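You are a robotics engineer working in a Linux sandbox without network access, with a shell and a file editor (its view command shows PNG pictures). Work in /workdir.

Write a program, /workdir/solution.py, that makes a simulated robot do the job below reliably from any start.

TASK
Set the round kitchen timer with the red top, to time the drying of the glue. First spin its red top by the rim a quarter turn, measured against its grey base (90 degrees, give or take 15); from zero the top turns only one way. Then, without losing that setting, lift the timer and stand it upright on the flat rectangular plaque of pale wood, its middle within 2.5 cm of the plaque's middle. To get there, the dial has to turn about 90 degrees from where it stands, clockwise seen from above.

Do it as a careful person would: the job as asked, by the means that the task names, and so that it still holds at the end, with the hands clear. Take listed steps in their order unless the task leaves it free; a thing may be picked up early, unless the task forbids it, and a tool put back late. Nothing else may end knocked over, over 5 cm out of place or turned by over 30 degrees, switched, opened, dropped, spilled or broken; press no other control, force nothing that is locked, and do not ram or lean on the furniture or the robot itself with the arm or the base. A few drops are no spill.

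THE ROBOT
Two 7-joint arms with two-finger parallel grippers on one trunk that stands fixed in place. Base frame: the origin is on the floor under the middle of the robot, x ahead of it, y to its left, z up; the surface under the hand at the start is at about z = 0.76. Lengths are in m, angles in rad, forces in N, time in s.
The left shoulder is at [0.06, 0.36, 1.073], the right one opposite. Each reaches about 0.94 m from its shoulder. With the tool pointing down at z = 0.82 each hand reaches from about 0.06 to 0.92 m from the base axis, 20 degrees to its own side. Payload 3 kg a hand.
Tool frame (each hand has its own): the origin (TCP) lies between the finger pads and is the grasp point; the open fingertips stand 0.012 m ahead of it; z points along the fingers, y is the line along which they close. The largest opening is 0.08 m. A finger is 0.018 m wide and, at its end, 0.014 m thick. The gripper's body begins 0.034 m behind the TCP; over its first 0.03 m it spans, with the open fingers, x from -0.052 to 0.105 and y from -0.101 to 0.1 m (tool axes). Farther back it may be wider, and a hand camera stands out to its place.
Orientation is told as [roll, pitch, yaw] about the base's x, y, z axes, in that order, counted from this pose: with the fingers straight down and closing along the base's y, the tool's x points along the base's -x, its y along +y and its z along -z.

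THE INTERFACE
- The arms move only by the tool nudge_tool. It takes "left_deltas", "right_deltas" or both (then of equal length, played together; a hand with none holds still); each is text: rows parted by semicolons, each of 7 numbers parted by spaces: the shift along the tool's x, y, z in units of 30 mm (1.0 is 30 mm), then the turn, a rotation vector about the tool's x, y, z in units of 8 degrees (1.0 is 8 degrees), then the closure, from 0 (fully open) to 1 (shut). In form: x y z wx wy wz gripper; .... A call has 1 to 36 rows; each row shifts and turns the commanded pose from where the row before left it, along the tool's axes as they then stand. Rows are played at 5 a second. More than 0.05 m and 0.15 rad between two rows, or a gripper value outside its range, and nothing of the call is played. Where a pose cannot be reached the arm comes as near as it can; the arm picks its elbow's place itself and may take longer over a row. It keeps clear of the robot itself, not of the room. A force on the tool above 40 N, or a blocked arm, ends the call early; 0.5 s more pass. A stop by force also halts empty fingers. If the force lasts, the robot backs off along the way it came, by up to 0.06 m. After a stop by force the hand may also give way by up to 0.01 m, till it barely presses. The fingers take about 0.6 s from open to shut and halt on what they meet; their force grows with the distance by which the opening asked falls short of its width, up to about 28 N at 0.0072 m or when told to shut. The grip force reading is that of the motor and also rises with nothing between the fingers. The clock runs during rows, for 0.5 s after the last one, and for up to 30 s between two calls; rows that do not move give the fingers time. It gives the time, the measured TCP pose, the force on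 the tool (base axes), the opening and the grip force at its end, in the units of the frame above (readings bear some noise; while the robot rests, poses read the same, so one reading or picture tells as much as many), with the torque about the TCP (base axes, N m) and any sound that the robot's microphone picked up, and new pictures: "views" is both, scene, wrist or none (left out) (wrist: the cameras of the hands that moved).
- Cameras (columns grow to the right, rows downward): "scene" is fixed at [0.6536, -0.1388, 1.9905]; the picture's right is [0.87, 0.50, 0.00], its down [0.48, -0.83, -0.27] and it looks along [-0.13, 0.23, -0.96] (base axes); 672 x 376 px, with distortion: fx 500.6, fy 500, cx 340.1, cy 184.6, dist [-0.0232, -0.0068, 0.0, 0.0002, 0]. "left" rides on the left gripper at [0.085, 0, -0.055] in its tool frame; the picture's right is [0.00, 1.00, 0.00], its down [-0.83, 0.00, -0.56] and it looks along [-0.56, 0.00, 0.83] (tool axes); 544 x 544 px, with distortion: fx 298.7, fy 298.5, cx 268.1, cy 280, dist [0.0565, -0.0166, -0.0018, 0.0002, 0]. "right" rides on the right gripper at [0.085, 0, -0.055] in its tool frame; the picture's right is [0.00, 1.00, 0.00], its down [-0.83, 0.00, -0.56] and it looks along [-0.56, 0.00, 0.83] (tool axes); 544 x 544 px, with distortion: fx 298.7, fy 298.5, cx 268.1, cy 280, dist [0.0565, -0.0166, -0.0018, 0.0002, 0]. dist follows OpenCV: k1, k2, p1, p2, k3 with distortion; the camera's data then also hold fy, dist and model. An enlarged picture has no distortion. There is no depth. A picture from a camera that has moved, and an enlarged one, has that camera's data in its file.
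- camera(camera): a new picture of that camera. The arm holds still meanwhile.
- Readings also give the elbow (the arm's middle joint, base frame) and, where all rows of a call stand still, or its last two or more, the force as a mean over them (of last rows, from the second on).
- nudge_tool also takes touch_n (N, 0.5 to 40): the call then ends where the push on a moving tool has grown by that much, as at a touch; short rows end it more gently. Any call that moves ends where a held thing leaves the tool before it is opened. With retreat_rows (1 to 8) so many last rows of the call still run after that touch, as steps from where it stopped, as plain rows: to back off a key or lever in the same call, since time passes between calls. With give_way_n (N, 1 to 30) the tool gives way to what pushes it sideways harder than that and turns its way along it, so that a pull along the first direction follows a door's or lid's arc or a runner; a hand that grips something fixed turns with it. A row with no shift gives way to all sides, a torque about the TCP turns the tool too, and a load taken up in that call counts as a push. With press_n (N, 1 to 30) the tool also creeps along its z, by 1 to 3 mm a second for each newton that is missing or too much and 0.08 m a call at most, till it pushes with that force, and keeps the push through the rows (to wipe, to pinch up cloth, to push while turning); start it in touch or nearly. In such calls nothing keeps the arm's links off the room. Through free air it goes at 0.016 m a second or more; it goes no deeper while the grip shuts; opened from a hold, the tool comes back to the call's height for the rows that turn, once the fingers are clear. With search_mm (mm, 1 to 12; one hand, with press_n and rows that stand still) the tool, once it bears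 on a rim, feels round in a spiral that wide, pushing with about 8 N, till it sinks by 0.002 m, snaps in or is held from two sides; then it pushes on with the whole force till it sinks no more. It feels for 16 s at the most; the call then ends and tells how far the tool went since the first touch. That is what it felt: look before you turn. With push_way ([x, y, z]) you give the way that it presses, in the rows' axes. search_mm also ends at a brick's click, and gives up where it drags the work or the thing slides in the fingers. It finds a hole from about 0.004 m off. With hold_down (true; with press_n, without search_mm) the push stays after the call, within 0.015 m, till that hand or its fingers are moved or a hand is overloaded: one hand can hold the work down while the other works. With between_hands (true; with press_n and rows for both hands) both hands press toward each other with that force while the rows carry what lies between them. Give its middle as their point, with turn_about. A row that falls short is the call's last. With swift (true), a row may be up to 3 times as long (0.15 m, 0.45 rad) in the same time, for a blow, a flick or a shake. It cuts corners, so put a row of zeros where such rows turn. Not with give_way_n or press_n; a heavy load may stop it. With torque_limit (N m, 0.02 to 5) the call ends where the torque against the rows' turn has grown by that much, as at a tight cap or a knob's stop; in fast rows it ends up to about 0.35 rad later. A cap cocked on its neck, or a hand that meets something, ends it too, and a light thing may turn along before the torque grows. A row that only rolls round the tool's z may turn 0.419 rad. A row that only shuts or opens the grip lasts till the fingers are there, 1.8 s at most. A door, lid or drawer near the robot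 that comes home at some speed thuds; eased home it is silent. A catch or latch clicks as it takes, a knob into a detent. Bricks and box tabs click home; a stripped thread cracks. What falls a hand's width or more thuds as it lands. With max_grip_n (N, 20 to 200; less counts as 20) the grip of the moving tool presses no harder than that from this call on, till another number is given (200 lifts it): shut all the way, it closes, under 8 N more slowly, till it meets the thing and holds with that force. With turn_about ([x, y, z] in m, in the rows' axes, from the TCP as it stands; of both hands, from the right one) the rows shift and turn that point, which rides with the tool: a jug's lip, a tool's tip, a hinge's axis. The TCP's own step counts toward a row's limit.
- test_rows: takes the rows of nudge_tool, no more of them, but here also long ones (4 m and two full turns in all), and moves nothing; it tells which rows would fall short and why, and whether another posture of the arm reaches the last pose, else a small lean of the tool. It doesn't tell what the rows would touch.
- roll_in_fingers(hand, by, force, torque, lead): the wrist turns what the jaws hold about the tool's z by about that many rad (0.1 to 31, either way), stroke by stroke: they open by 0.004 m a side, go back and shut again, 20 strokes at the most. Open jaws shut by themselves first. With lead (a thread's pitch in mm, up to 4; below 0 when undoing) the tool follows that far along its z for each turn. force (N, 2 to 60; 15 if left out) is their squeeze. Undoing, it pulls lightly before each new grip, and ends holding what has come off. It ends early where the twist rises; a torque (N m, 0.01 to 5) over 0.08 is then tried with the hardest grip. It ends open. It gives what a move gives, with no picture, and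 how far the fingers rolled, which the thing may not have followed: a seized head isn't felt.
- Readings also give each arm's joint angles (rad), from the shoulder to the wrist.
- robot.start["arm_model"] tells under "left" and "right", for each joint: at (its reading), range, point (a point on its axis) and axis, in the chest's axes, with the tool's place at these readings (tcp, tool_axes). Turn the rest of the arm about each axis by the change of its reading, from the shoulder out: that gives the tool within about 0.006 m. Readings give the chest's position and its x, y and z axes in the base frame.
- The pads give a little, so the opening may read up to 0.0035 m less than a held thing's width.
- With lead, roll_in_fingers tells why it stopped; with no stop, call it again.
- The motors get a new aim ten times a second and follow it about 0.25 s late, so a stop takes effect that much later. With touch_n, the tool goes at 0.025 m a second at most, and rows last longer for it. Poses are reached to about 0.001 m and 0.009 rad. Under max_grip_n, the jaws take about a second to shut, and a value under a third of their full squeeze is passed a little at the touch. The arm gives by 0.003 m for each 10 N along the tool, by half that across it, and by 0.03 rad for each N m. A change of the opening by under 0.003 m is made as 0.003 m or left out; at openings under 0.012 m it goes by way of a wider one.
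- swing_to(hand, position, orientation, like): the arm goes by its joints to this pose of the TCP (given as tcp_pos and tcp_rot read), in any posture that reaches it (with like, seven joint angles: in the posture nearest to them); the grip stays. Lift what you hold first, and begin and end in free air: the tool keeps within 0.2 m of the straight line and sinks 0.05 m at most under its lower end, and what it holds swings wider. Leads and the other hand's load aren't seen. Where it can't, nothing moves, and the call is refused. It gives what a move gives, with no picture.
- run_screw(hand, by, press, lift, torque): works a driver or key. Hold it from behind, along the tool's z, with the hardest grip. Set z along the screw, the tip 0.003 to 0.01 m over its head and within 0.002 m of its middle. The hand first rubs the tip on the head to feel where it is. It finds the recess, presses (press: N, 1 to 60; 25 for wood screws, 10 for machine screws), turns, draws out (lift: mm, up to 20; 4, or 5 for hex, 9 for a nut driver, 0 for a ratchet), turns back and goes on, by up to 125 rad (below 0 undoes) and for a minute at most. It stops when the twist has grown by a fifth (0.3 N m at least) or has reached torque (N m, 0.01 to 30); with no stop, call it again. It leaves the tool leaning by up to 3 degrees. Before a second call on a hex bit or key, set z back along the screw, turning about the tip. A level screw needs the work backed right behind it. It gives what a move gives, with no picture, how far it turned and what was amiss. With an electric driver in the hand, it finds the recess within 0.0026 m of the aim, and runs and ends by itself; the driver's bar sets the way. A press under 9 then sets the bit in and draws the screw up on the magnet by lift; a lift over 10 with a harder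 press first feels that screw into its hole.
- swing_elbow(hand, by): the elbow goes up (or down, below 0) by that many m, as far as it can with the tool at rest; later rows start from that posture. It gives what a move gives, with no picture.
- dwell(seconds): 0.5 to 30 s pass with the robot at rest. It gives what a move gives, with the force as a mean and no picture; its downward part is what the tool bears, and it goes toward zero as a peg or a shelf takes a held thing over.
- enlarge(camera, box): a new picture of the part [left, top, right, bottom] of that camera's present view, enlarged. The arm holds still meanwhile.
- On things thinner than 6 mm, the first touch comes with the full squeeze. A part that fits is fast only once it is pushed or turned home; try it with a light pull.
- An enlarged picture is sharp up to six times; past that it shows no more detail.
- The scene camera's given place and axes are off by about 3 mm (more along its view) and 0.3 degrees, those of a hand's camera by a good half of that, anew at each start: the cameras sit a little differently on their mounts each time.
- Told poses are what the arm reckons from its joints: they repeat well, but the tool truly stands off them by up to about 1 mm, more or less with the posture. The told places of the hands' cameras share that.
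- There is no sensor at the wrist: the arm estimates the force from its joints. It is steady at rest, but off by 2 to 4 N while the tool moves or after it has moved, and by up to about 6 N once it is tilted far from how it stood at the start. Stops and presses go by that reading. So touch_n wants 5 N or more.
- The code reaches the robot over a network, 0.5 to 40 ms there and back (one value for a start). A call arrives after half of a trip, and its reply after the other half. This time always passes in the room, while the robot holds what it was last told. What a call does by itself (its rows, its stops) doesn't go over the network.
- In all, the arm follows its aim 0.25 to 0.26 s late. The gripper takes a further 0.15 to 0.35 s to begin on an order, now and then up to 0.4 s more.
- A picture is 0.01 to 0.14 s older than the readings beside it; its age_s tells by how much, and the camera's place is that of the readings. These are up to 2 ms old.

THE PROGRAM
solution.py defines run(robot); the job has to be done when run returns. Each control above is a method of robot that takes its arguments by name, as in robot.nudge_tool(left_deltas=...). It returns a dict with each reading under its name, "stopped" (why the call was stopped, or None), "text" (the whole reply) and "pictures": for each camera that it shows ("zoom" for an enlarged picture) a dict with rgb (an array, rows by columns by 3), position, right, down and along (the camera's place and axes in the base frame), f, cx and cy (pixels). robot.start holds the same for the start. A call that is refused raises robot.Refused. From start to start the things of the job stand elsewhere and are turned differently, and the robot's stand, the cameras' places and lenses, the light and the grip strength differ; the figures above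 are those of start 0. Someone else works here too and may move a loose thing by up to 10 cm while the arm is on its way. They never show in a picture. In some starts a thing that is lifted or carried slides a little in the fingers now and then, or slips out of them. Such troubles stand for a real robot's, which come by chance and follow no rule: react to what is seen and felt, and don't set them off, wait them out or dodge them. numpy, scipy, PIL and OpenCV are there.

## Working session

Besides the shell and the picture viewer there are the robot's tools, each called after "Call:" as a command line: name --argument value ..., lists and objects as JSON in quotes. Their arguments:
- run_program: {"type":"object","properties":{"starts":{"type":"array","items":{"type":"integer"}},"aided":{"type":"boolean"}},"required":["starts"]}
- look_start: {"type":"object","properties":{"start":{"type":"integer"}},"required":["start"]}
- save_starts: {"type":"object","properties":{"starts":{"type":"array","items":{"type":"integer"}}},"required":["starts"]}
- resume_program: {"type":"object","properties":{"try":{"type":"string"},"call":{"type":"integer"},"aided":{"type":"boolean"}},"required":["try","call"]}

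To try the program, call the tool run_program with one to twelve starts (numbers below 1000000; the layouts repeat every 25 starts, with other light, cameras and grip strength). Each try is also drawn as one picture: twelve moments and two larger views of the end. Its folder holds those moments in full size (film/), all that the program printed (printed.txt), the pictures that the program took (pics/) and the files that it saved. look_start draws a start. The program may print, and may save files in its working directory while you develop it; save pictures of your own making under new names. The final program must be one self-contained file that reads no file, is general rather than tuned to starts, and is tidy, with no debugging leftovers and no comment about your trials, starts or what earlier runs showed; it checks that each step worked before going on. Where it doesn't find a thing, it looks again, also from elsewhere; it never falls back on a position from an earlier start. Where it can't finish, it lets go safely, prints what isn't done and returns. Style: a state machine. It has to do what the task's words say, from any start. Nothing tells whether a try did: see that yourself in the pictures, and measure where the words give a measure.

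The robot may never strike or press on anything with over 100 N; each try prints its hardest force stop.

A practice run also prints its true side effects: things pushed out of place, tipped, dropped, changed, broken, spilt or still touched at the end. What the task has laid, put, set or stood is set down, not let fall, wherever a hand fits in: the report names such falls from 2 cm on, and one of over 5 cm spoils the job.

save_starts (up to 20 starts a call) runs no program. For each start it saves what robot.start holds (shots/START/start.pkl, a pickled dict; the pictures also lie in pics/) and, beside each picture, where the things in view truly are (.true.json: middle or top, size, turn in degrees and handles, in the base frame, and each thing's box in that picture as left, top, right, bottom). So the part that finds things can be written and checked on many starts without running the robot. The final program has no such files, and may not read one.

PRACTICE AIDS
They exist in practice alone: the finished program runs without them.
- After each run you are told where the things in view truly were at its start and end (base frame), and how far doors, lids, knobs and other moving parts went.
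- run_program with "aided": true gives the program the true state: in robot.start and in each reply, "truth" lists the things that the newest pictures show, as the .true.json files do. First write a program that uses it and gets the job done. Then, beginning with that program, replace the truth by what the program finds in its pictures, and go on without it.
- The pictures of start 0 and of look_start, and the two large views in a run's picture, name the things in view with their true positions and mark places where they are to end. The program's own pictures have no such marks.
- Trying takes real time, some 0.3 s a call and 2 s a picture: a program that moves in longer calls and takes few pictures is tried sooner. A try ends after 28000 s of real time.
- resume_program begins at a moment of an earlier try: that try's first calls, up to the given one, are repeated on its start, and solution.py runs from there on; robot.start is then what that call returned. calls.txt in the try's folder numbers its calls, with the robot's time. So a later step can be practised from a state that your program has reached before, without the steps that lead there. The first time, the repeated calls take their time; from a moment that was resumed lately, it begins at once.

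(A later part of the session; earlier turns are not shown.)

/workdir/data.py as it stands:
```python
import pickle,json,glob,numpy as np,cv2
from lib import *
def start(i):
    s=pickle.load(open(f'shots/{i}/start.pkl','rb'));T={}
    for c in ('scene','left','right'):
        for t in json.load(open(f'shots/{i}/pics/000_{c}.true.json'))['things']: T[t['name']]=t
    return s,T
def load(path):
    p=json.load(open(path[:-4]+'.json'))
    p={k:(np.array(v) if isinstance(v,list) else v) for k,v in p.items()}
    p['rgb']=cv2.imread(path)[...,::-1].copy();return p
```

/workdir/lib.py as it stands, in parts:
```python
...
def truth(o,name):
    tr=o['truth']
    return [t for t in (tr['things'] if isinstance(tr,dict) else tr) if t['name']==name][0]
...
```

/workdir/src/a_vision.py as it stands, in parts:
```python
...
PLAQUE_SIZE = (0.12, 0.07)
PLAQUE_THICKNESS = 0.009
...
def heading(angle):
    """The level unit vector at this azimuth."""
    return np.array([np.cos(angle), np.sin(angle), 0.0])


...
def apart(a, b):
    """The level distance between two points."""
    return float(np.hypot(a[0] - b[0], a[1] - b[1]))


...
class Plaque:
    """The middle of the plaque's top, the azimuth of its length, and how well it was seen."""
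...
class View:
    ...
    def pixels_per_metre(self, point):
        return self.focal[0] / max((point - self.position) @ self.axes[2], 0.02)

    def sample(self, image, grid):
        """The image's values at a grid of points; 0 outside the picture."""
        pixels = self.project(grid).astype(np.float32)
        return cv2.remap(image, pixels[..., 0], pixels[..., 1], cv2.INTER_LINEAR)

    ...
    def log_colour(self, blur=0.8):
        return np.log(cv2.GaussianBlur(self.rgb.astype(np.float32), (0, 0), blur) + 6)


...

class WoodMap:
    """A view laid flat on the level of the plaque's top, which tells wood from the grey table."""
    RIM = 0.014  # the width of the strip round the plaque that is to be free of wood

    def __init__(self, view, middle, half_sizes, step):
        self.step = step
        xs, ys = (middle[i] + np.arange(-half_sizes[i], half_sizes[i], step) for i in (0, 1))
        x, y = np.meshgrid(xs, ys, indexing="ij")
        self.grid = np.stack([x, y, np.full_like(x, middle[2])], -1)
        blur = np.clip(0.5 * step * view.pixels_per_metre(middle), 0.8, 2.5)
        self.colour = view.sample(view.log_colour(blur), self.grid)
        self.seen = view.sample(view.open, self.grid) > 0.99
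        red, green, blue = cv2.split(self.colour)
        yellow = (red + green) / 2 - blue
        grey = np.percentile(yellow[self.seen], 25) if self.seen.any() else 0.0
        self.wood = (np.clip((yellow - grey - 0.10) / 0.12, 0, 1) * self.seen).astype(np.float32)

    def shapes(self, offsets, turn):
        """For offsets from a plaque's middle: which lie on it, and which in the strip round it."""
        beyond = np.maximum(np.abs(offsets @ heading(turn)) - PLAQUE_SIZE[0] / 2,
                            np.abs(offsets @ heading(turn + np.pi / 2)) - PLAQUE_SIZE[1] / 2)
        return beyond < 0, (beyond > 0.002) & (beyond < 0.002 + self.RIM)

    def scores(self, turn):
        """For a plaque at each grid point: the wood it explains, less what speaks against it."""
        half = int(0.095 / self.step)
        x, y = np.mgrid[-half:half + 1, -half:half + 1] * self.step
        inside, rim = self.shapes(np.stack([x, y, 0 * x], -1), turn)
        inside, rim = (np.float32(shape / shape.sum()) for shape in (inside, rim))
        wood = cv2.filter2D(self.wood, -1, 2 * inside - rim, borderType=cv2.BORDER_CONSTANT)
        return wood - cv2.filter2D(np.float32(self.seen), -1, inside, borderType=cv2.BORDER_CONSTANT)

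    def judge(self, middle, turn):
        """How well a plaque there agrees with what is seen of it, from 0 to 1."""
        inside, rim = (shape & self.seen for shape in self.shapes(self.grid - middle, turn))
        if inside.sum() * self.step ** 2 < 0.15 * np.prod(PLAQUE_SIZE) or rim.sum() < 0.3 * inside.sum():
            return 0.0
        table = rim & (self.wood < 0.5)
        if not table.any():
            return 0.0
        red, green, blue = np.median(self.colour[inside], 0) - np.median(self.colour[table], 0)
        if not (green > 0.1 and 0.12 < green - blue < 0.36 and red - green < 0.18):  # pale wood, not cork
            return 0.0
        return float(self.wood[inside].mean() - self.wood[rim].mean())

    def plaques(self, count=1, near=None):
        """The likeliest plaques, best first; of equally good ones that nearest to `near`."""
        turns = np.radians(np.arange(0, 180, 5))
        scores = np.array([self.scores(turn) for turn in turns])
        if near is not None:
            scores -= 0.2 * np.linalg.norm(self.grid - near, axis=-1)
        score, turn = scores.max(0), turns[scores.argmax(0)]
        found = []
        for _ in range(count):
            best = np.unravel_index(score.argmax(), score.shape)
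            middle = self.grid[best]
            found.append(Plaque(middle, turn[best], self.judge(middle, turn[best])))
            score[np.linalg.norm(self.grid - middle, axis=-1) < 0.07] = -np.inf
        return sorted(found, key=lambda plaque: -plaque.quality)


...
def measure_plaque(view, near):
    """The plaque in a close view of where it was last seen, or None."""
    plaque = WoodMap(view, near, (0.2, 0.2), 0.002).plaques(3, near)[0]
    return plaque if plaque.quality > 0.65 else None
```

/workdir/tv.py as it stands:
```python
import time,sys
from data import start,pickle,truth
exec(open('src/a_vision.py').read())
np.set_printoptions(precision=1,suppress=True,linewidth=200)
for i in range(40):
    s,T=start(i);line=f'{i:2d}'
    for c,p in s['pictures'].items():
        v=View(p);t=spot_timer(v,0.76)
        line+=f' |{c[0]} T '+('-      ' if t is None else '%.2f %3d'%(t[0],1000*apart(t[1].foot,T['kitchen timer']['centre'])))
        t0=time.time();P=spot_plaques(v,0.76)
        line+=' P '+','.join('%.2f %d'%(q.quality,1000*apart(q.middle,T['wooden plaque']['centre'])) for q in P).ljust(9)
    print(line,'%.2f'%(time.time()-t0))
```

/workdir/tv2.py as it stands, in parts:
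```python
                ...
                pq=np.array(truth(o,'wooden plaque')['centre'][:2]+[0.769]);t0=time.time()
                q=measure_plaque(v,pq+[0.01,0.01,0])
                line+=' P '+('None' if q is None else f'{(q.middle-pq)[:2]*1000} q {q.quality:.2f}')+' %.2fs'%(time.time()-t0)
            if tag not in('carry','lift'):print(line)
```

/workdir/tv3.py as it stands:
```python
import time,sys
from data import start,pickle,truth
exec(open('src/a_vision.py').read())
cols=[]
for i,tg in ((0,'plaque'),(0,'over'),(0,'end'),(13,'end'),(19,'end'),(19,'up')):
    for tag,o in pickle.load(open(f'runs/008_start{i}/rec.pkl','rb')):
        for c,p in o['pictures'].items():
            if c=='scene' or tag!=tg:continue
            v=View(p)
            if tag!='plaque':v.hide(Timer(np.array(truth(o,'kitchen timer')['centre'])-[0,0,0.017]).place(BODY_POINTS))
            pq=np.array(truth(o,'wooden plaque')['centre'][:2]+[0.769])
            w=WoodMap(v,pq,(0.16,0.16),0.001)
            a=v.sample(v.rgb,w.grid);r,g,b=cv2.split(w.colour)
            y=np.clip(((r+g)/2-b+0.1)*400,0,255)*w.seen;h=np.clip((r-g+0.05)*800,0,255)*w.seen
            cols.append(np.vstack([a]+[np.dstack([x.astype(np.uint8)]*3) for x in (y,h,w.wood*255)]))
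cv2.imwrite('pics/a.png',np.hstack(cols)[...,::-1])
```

View /workdir/pics/a.png

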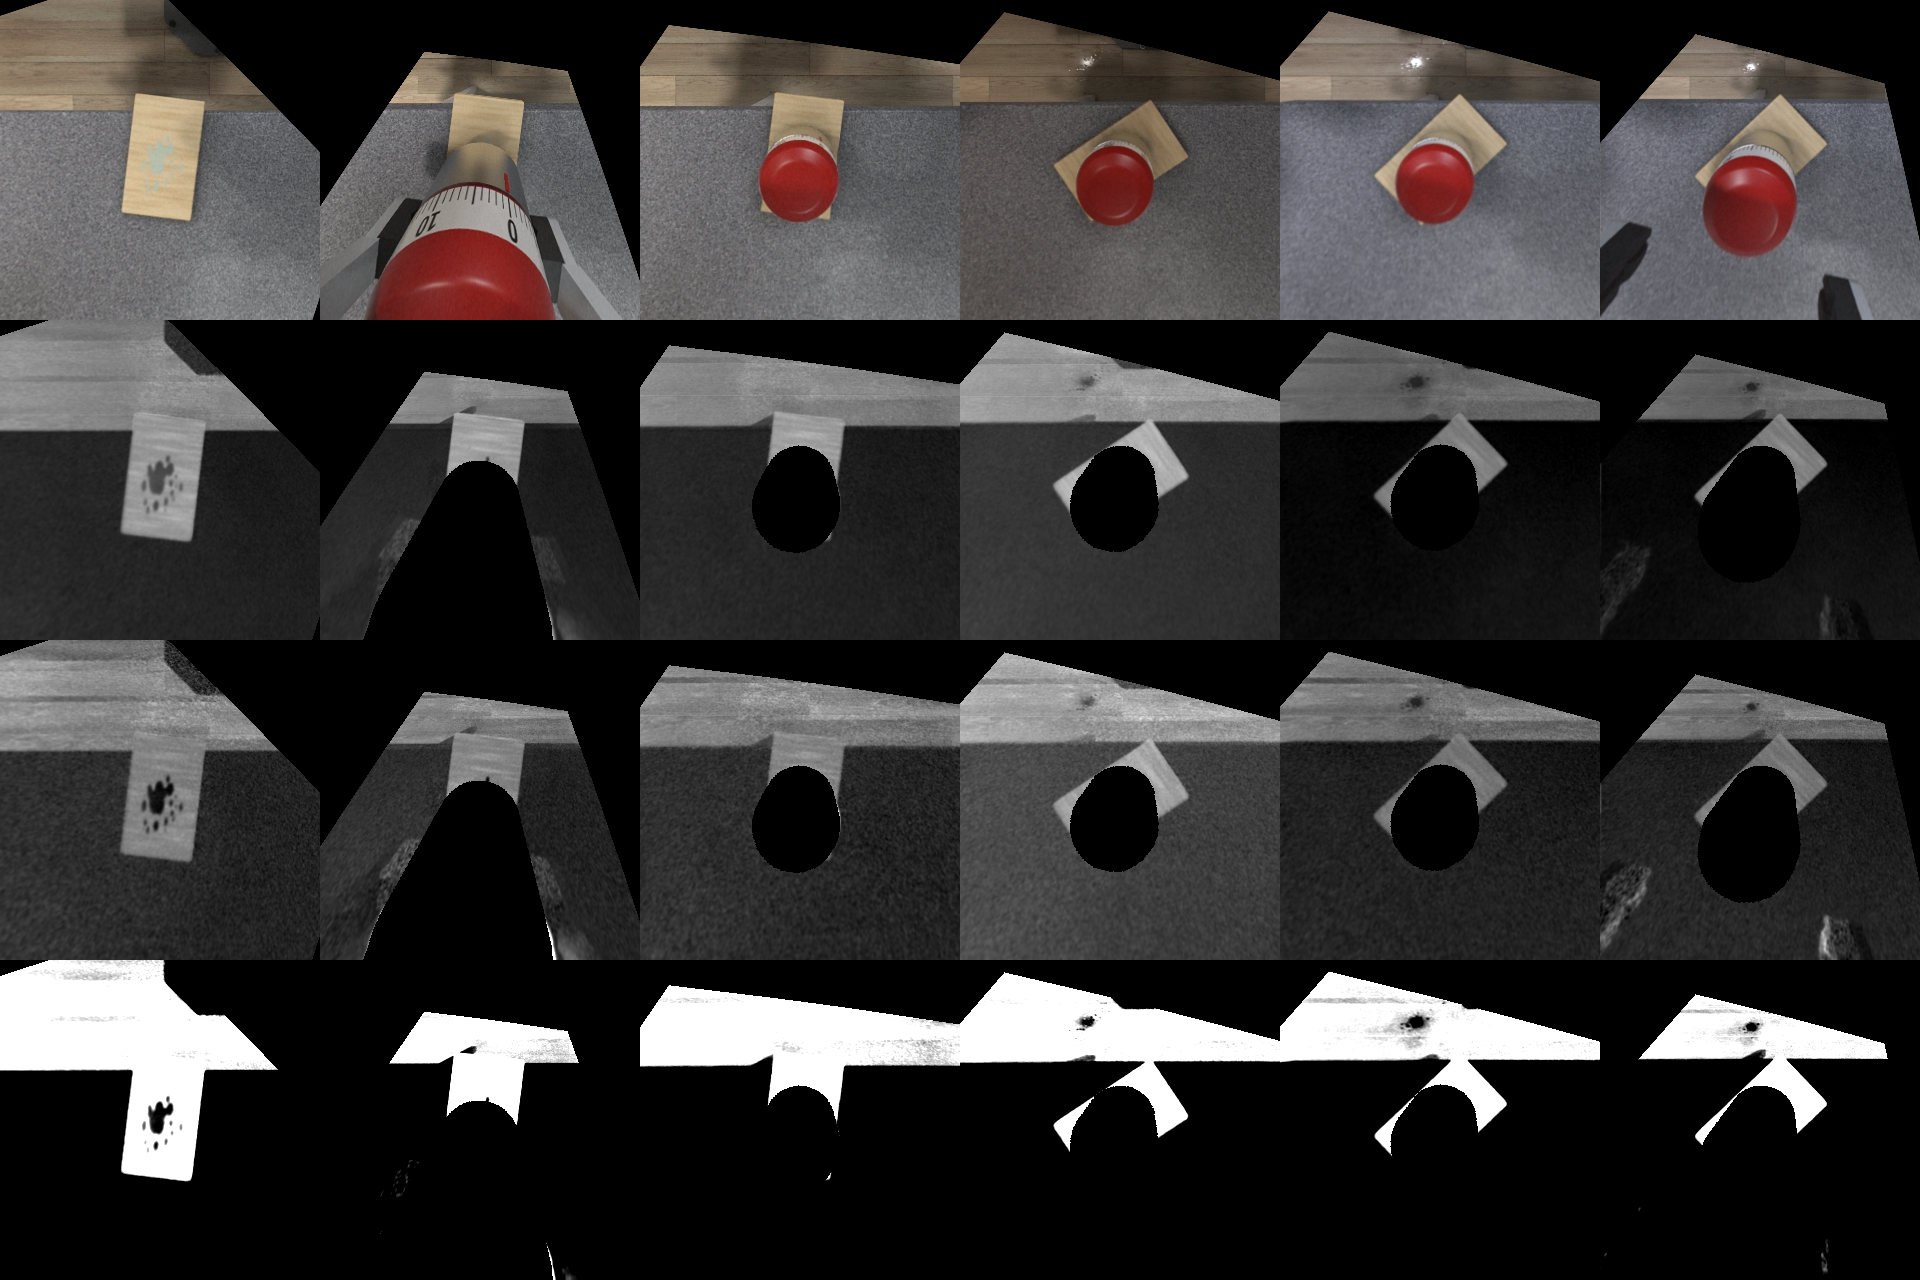

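```bash
cd /workdir; python3 - <<'E'
s=open('src/a_vision.py').read()
i=s.index('class WoodMap:')
s=s[:i]+'''class WoodMap:
    """A view laid flat on the level of the plaque's top, which tells wood from the grey table."""
    RIM = 0.014  # the width of the strip round the plaque that is to be free of wood

    def __init__(self, view, middle, half_sizes, step):
        self.step = step
        xs, ys = (middle[i] + np.arange(-half_sizes[i], half_sizes[i], step) for i in (0, 1))
        x, y = np.meshgrid(xs, ys, indexing="ij")
        self.grid = np.stack([x, y, np.full_like(x, middle[2])], -1)
        blur = np.clip(0.5 * step * view.pixels_per_metre(middle), 0.8, 2.5)
        self.colour = view.sample(view.log_colour(blur), self.grid)
        seen = view.sample(view.open, self.grid) > 0.99
        outside = view.sample(np.ones_like(view.open), self.grid) <= 0.99
        red, green, blue = cv2.split(self.colour)
        yellow = (red + green) / 2 - blue
        grey = np.percentile(yellow[seen], 20) if seen.any() else 0.0
        wood = np.clip((yellow - grey - 0.10) / 0.12, 0, 1) * seen
        self.seen = seen & ~self.floor((wood > 0.3) | outside)
        self.wood = np.float32(wood * self.seen)

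    def floor(self, wooden):
        """The wood that is too wide to be the plaque: the floor, seen past the table's edge."""
        radius = 0.65 * PLAQUE_SIZE[1] / self.step
        cores = cv2.distanceTransform(cv2.medianBlur(np.uint8(wooden), 3), cv2.DIST_L2, 5) > radius
        return wooden & (cv2.distanceTransform(np.uint8(~cores), cv2.DIST_L2, 5) < radius + 2)

    def shapes(self, offsets, turn):
        """For offsets from a plaque's middle: which lie on it, and which in the strip round it."""
        beyond = np.maximum(np.abs(offsets @ heading(turn)) - PLAQUE_SIZE[0] / 2,
                            np.abs(offsets @ heading(turn + np.pi / 2)) - PLAQUE_SIZE[1] / 2)
        return beyond < 0, (beyond > 0.002) & (beyond < 0.002 + self.RIM)

    def scores(self, turn):
        """For a plaque at each grid point: the wood it explains, less what speaks against it."""
        half = int(0.095 / self.step)
        x, y = np.mgrid[-half:half + 1, -half:half + 1] * self.step
        inside, rim = self.shapes(np.stack([x, y, 0 * x], -1), turn)
        inside, rim = (np.float32(shape / shape.sum()) for shape in (inside, rim))
        wood = cv2.filter2D(self.wood, -1, 2 * inside - rim, borderType=cv2.BORDER_CONSTANT)
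        return wood - cv2.filter2D(np.float32(self.seen), -1, inside, borderType=cv2.BORDER_CONSTANT)

    def judge(self, middle, turn, least_seen):
        """How well a plaque there agrees with what is seen of it, from 0 to 1."""
        inside, rim = self.shapes(self.grid - middle, turn)
        if min(self.seen[inside].mean(), 1.2 * self.seen[rim].mean()) < least_seen:
            return 0.0
        inside, rim = inside & self.seen, rim & self.seen
        table = rim & (self.wood < 0.5)
        if not table.any():
            return 0.0
        red, green, blue = np.median(self.colour[inside], 0) - np.median(self.colour[table], 0)
        if not (green > 0.1 and 0.12 < green - blue < 0.36 and red - green < 0.18):  # pale wood, not cork
            return 0.0
        return float(self.wood[inside].mean() - self.wood[rim].mean())

    def search(self, least_seen):
        """The places that look like the plaque, best first."""
        turns = np.radians(np.arange(0, 180, 5))
        scores = np.array([self.scores(turn) for turn in turns])
        score, turn = scores.max(0), turns[scores.argmax(0)]
        found = []
        for _ in range(5):
            best = np.unravel_index(score.argmax(), score.shape)
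            middle = self.grid[best]
            found.append(Plaque(middle, turn[best], self.judge(middle, turn[best], least_seen)))
            score[np.linalg.norm(self.grid - middle, axis=-1) < 0.07] = -np.inf
        return sorted((p for p in found if p.quality > 0.6), key=lambda p: -p.quality)

    def confirm(self, plaque):
        """The plaque, if the part that is in view lies about as it did; else None."""
        turns = plaque.turn + np.radians(np.arange(-12, 13, 3))
        away = np.linalg.norm(self.grid - plaque.middle, axis=-1)
        scores = np.array([self.scores(turn) for turn in turns]) - np.where(away < 0.014, 2 * away, np.inf)
        turn, row, column = np.unravel_index(scores.argmax(), scores.shape)
        middle = self.grid[row, column]
        quality = self.judge(middle, turns[turn], least_seen=0.08)
        return Plaque(middle, turns[turn], quality) if quality > 0.72 else None


def spot_plaques(view, table_z):
    """Whatever may be the plaque, anywhere that the hands reach."""
    middle = np.array([0.55, 0.0, table_z + PLAQUE_THICKNESS])
    return WoodMap(view, middle, (0.4, 0.7), 0.004).search(least_seen=0.7)


def close_map(view, plaque):
    """A fine map of the surroundings of where the plaque was last seen."""
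    return WoodMap(view, plaque.middle, (0.22, 0.22), 0.002)
'''
open('src/a_vision.py','w').write(s)
t=open('tv2.py').read()
t=t.replace("q=measure_plaque(v,pq+[0.01,0.01,0])","pr=Plaque(pq+[0.004,0.004,0],np.radians(truth(o,'wooden plaque')['yaw']+3),1);w=close_map(v,pr);q=w.confirm(pr);S=w.search(0.7);S2=w.search(0.25)\n                line+=' S '+str([('%.2f %d'%(x.quality,1000*apart(x.middle,pq))) for x in S])+str([('%.2f %d'%(x.quality,1000*apart(x.middle,pq))) for x in S2])")
t=t.replace("if tag not in('carry','lift')","if ' P ' in line")
open('tv3.py','w').write(t)
E
python3 tv.py | sed 's/ T [0-9.-]* *[0-9]* *P/ P/g'; python3 tv3.py | sed 's/ T .* S / S /'
```

```text
 0 |s P 0.83 481,0.64 7 |r P           |l P           0.24
 1 |s P 0.83 2    |r P           |l P           0.23
 2 |s P 0.94 1,0.73 413 |r P 0.95 1,0.68 410 |l P 0.80 418  0.23
 3 |s P 0.92 5    |r P 0.93 1    |l P           0.23
 4 |s P 0.93 7,0.66 709 |r P 0.93 3    |l P           0.25
 5 |s P 0.90 8,0.74 393 |r P 0.93 1,0.61 390 |l P           0.25
 6 |s P 0.83 4    |r P 0.95 3    |l P           0.25
 7 |s P 0.91 2,0.76 306 |r P 0.91 2,0.73 302 |l P           0.24
 8 |s P 0.90 2,0.68 470 |r P 0.94 6    |l P           0.24
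 9 |s P 0.95 5    |r P           |l P 0.73 384  0.24
10 |s P 0.91 5    |r P 0.95 5    |l P           0.24
11 |s P 0.95 4,0.68 122 |r P           |l P           0.25
12 |s P 0.93 2    |r P           |l P           0.24
13 |s P 0.93 3    |r P           |l P           0.25
14 |s P 0.93 5    |r P           |l P           0.24
15 |s P 0.92 2    |r P           |l P           0.25
16 |s P 0.84 9    |r P 0.60 444  |l P 0.74 708  0.26
17 |s P 0.95 3    |r P 0.93 3    |l P           0.25
18 |s P 0.91 7,0.79 377 |r P 0.95 6,0.64 371 |l P 0.80 369  0.25
19 |s P 0.91 15   |r P           |l P           0.24
20 |s P 0.79 4,0.63 363 |r P 0.95 1    |l P           0.24
21 |s P 0.94 9    |r P 0.93 2    |l P 0.92 7,0.79 620 0.25
22 |s P 0.78 11   |r P 0.93 1    |l P 0.74 397  0.24
23 |s P 0.82 1    |r P 0.96 4    |l P 0.72 452  0.24
24 |s P 0.93 7,0.63 290 |r P           |l P           0.24
25 |s P 0.92 2,0.71 688 |r P 0.70 470  |l P           0.24
26 |s P 0.91 2    |r P           |l P 0.63 612  0.24
27 |s P 0.93 2    |r P 0.92 1    |l P           0.23
28 |s P 0.90 8    |r P 0.89 6    |l P           0.24
29 |s P 0.92 5    |r P 0.94 5    |l P           0.24
30 |s P 0.73 8,0.70 399 |r P 0.95 2,0.60 390 |l P           0.24
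31 |s P 0.85 5,0.75 673 |r P 0.92 1    |l P           0.25
32 |s P 0.91 3,0.68 306,0.66 480 |r P 0.91 2,0.66 305 |l P           0.24
33 |s P 0.91 8    |r P 0.93 2    |l P           0.24
34 |s P 0.81 387,0.71 13 |r P 0.61 378  |l P 0.96 3    0.25
35 |s P 0.92 4,0.81 340,0.67 441 |r P 0.90 3,0.65 321 |l P           0.24
36 |s P 0.95 4    |r P           |l P           0.24
37 |s P 0.93 4    |r P 0.73 469  |l P           0.24
38 |s P 0.86 4    |r P           |l P           0.25
39 |s P 0.94 6    |r P           |l P 0.60 750  0.25
0 plaque  S ['0.82 2']['0.82 2'] P [-2.  2.] q 0.82 0.41s
0 over  S []['0.99 6', '0.90 76'] P [-4.  2.] q 1.00 0.41s
0 down  S []['0.99 6', '0.93 76'] P [-4.  2.] q 0.99 0.39s
0 up  S [][] P [4. 2.] q 0.99 0.38s
0 end  S [][] P [-2.  2.] q 0.95 0.39s
13 plaque  S ['0.81 2']['0.81 2'] P [2. 0.] q 0.82 0.39s
13 over  S []['0.96 0'] P [0. 0.] q 0.96 0.38s
13 down  S []['0.91 1'] P [ 0. -2.] q 0.91 0.37s
13 up  S []['0.90 0'] P [0. 0.] q 0.91 0.39s
13 end  S [][] P [0. 0.] q 0.88 0.38s
16 plaque  S ['0.89 1']['0.89 1'] P [ 0. -2.] q 0.89 0.40s
16 over  S []['0.88 0'] P [0. 0.] q 0.88 0.39s
16 down  S []['0.84 0'] P [0. 0.] q 0.85 0.38s
16 up  S []['0.86 0'] P [0. 0.] q 0.87 0.38s
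16 end  S []['0.88 1'] P [ 0. -2.] q 0.90 0.39s
19 plaque  S ['0.87 0']['0.87 0'] P [0. 0.] q 0.87 0.39s
19 over  S []['0.97 0'] P [0. 0.] q 0.96 0.39s
19 down  S []['0.88 2'] P [-2.  2.] q 0.87 0.37s
19 up  S []['0.97 0'] P [0. 0.] q 0.97 0.37s
19 end  S []['0.98 0'] P [0. 0.] q 0.97 0.38s
```

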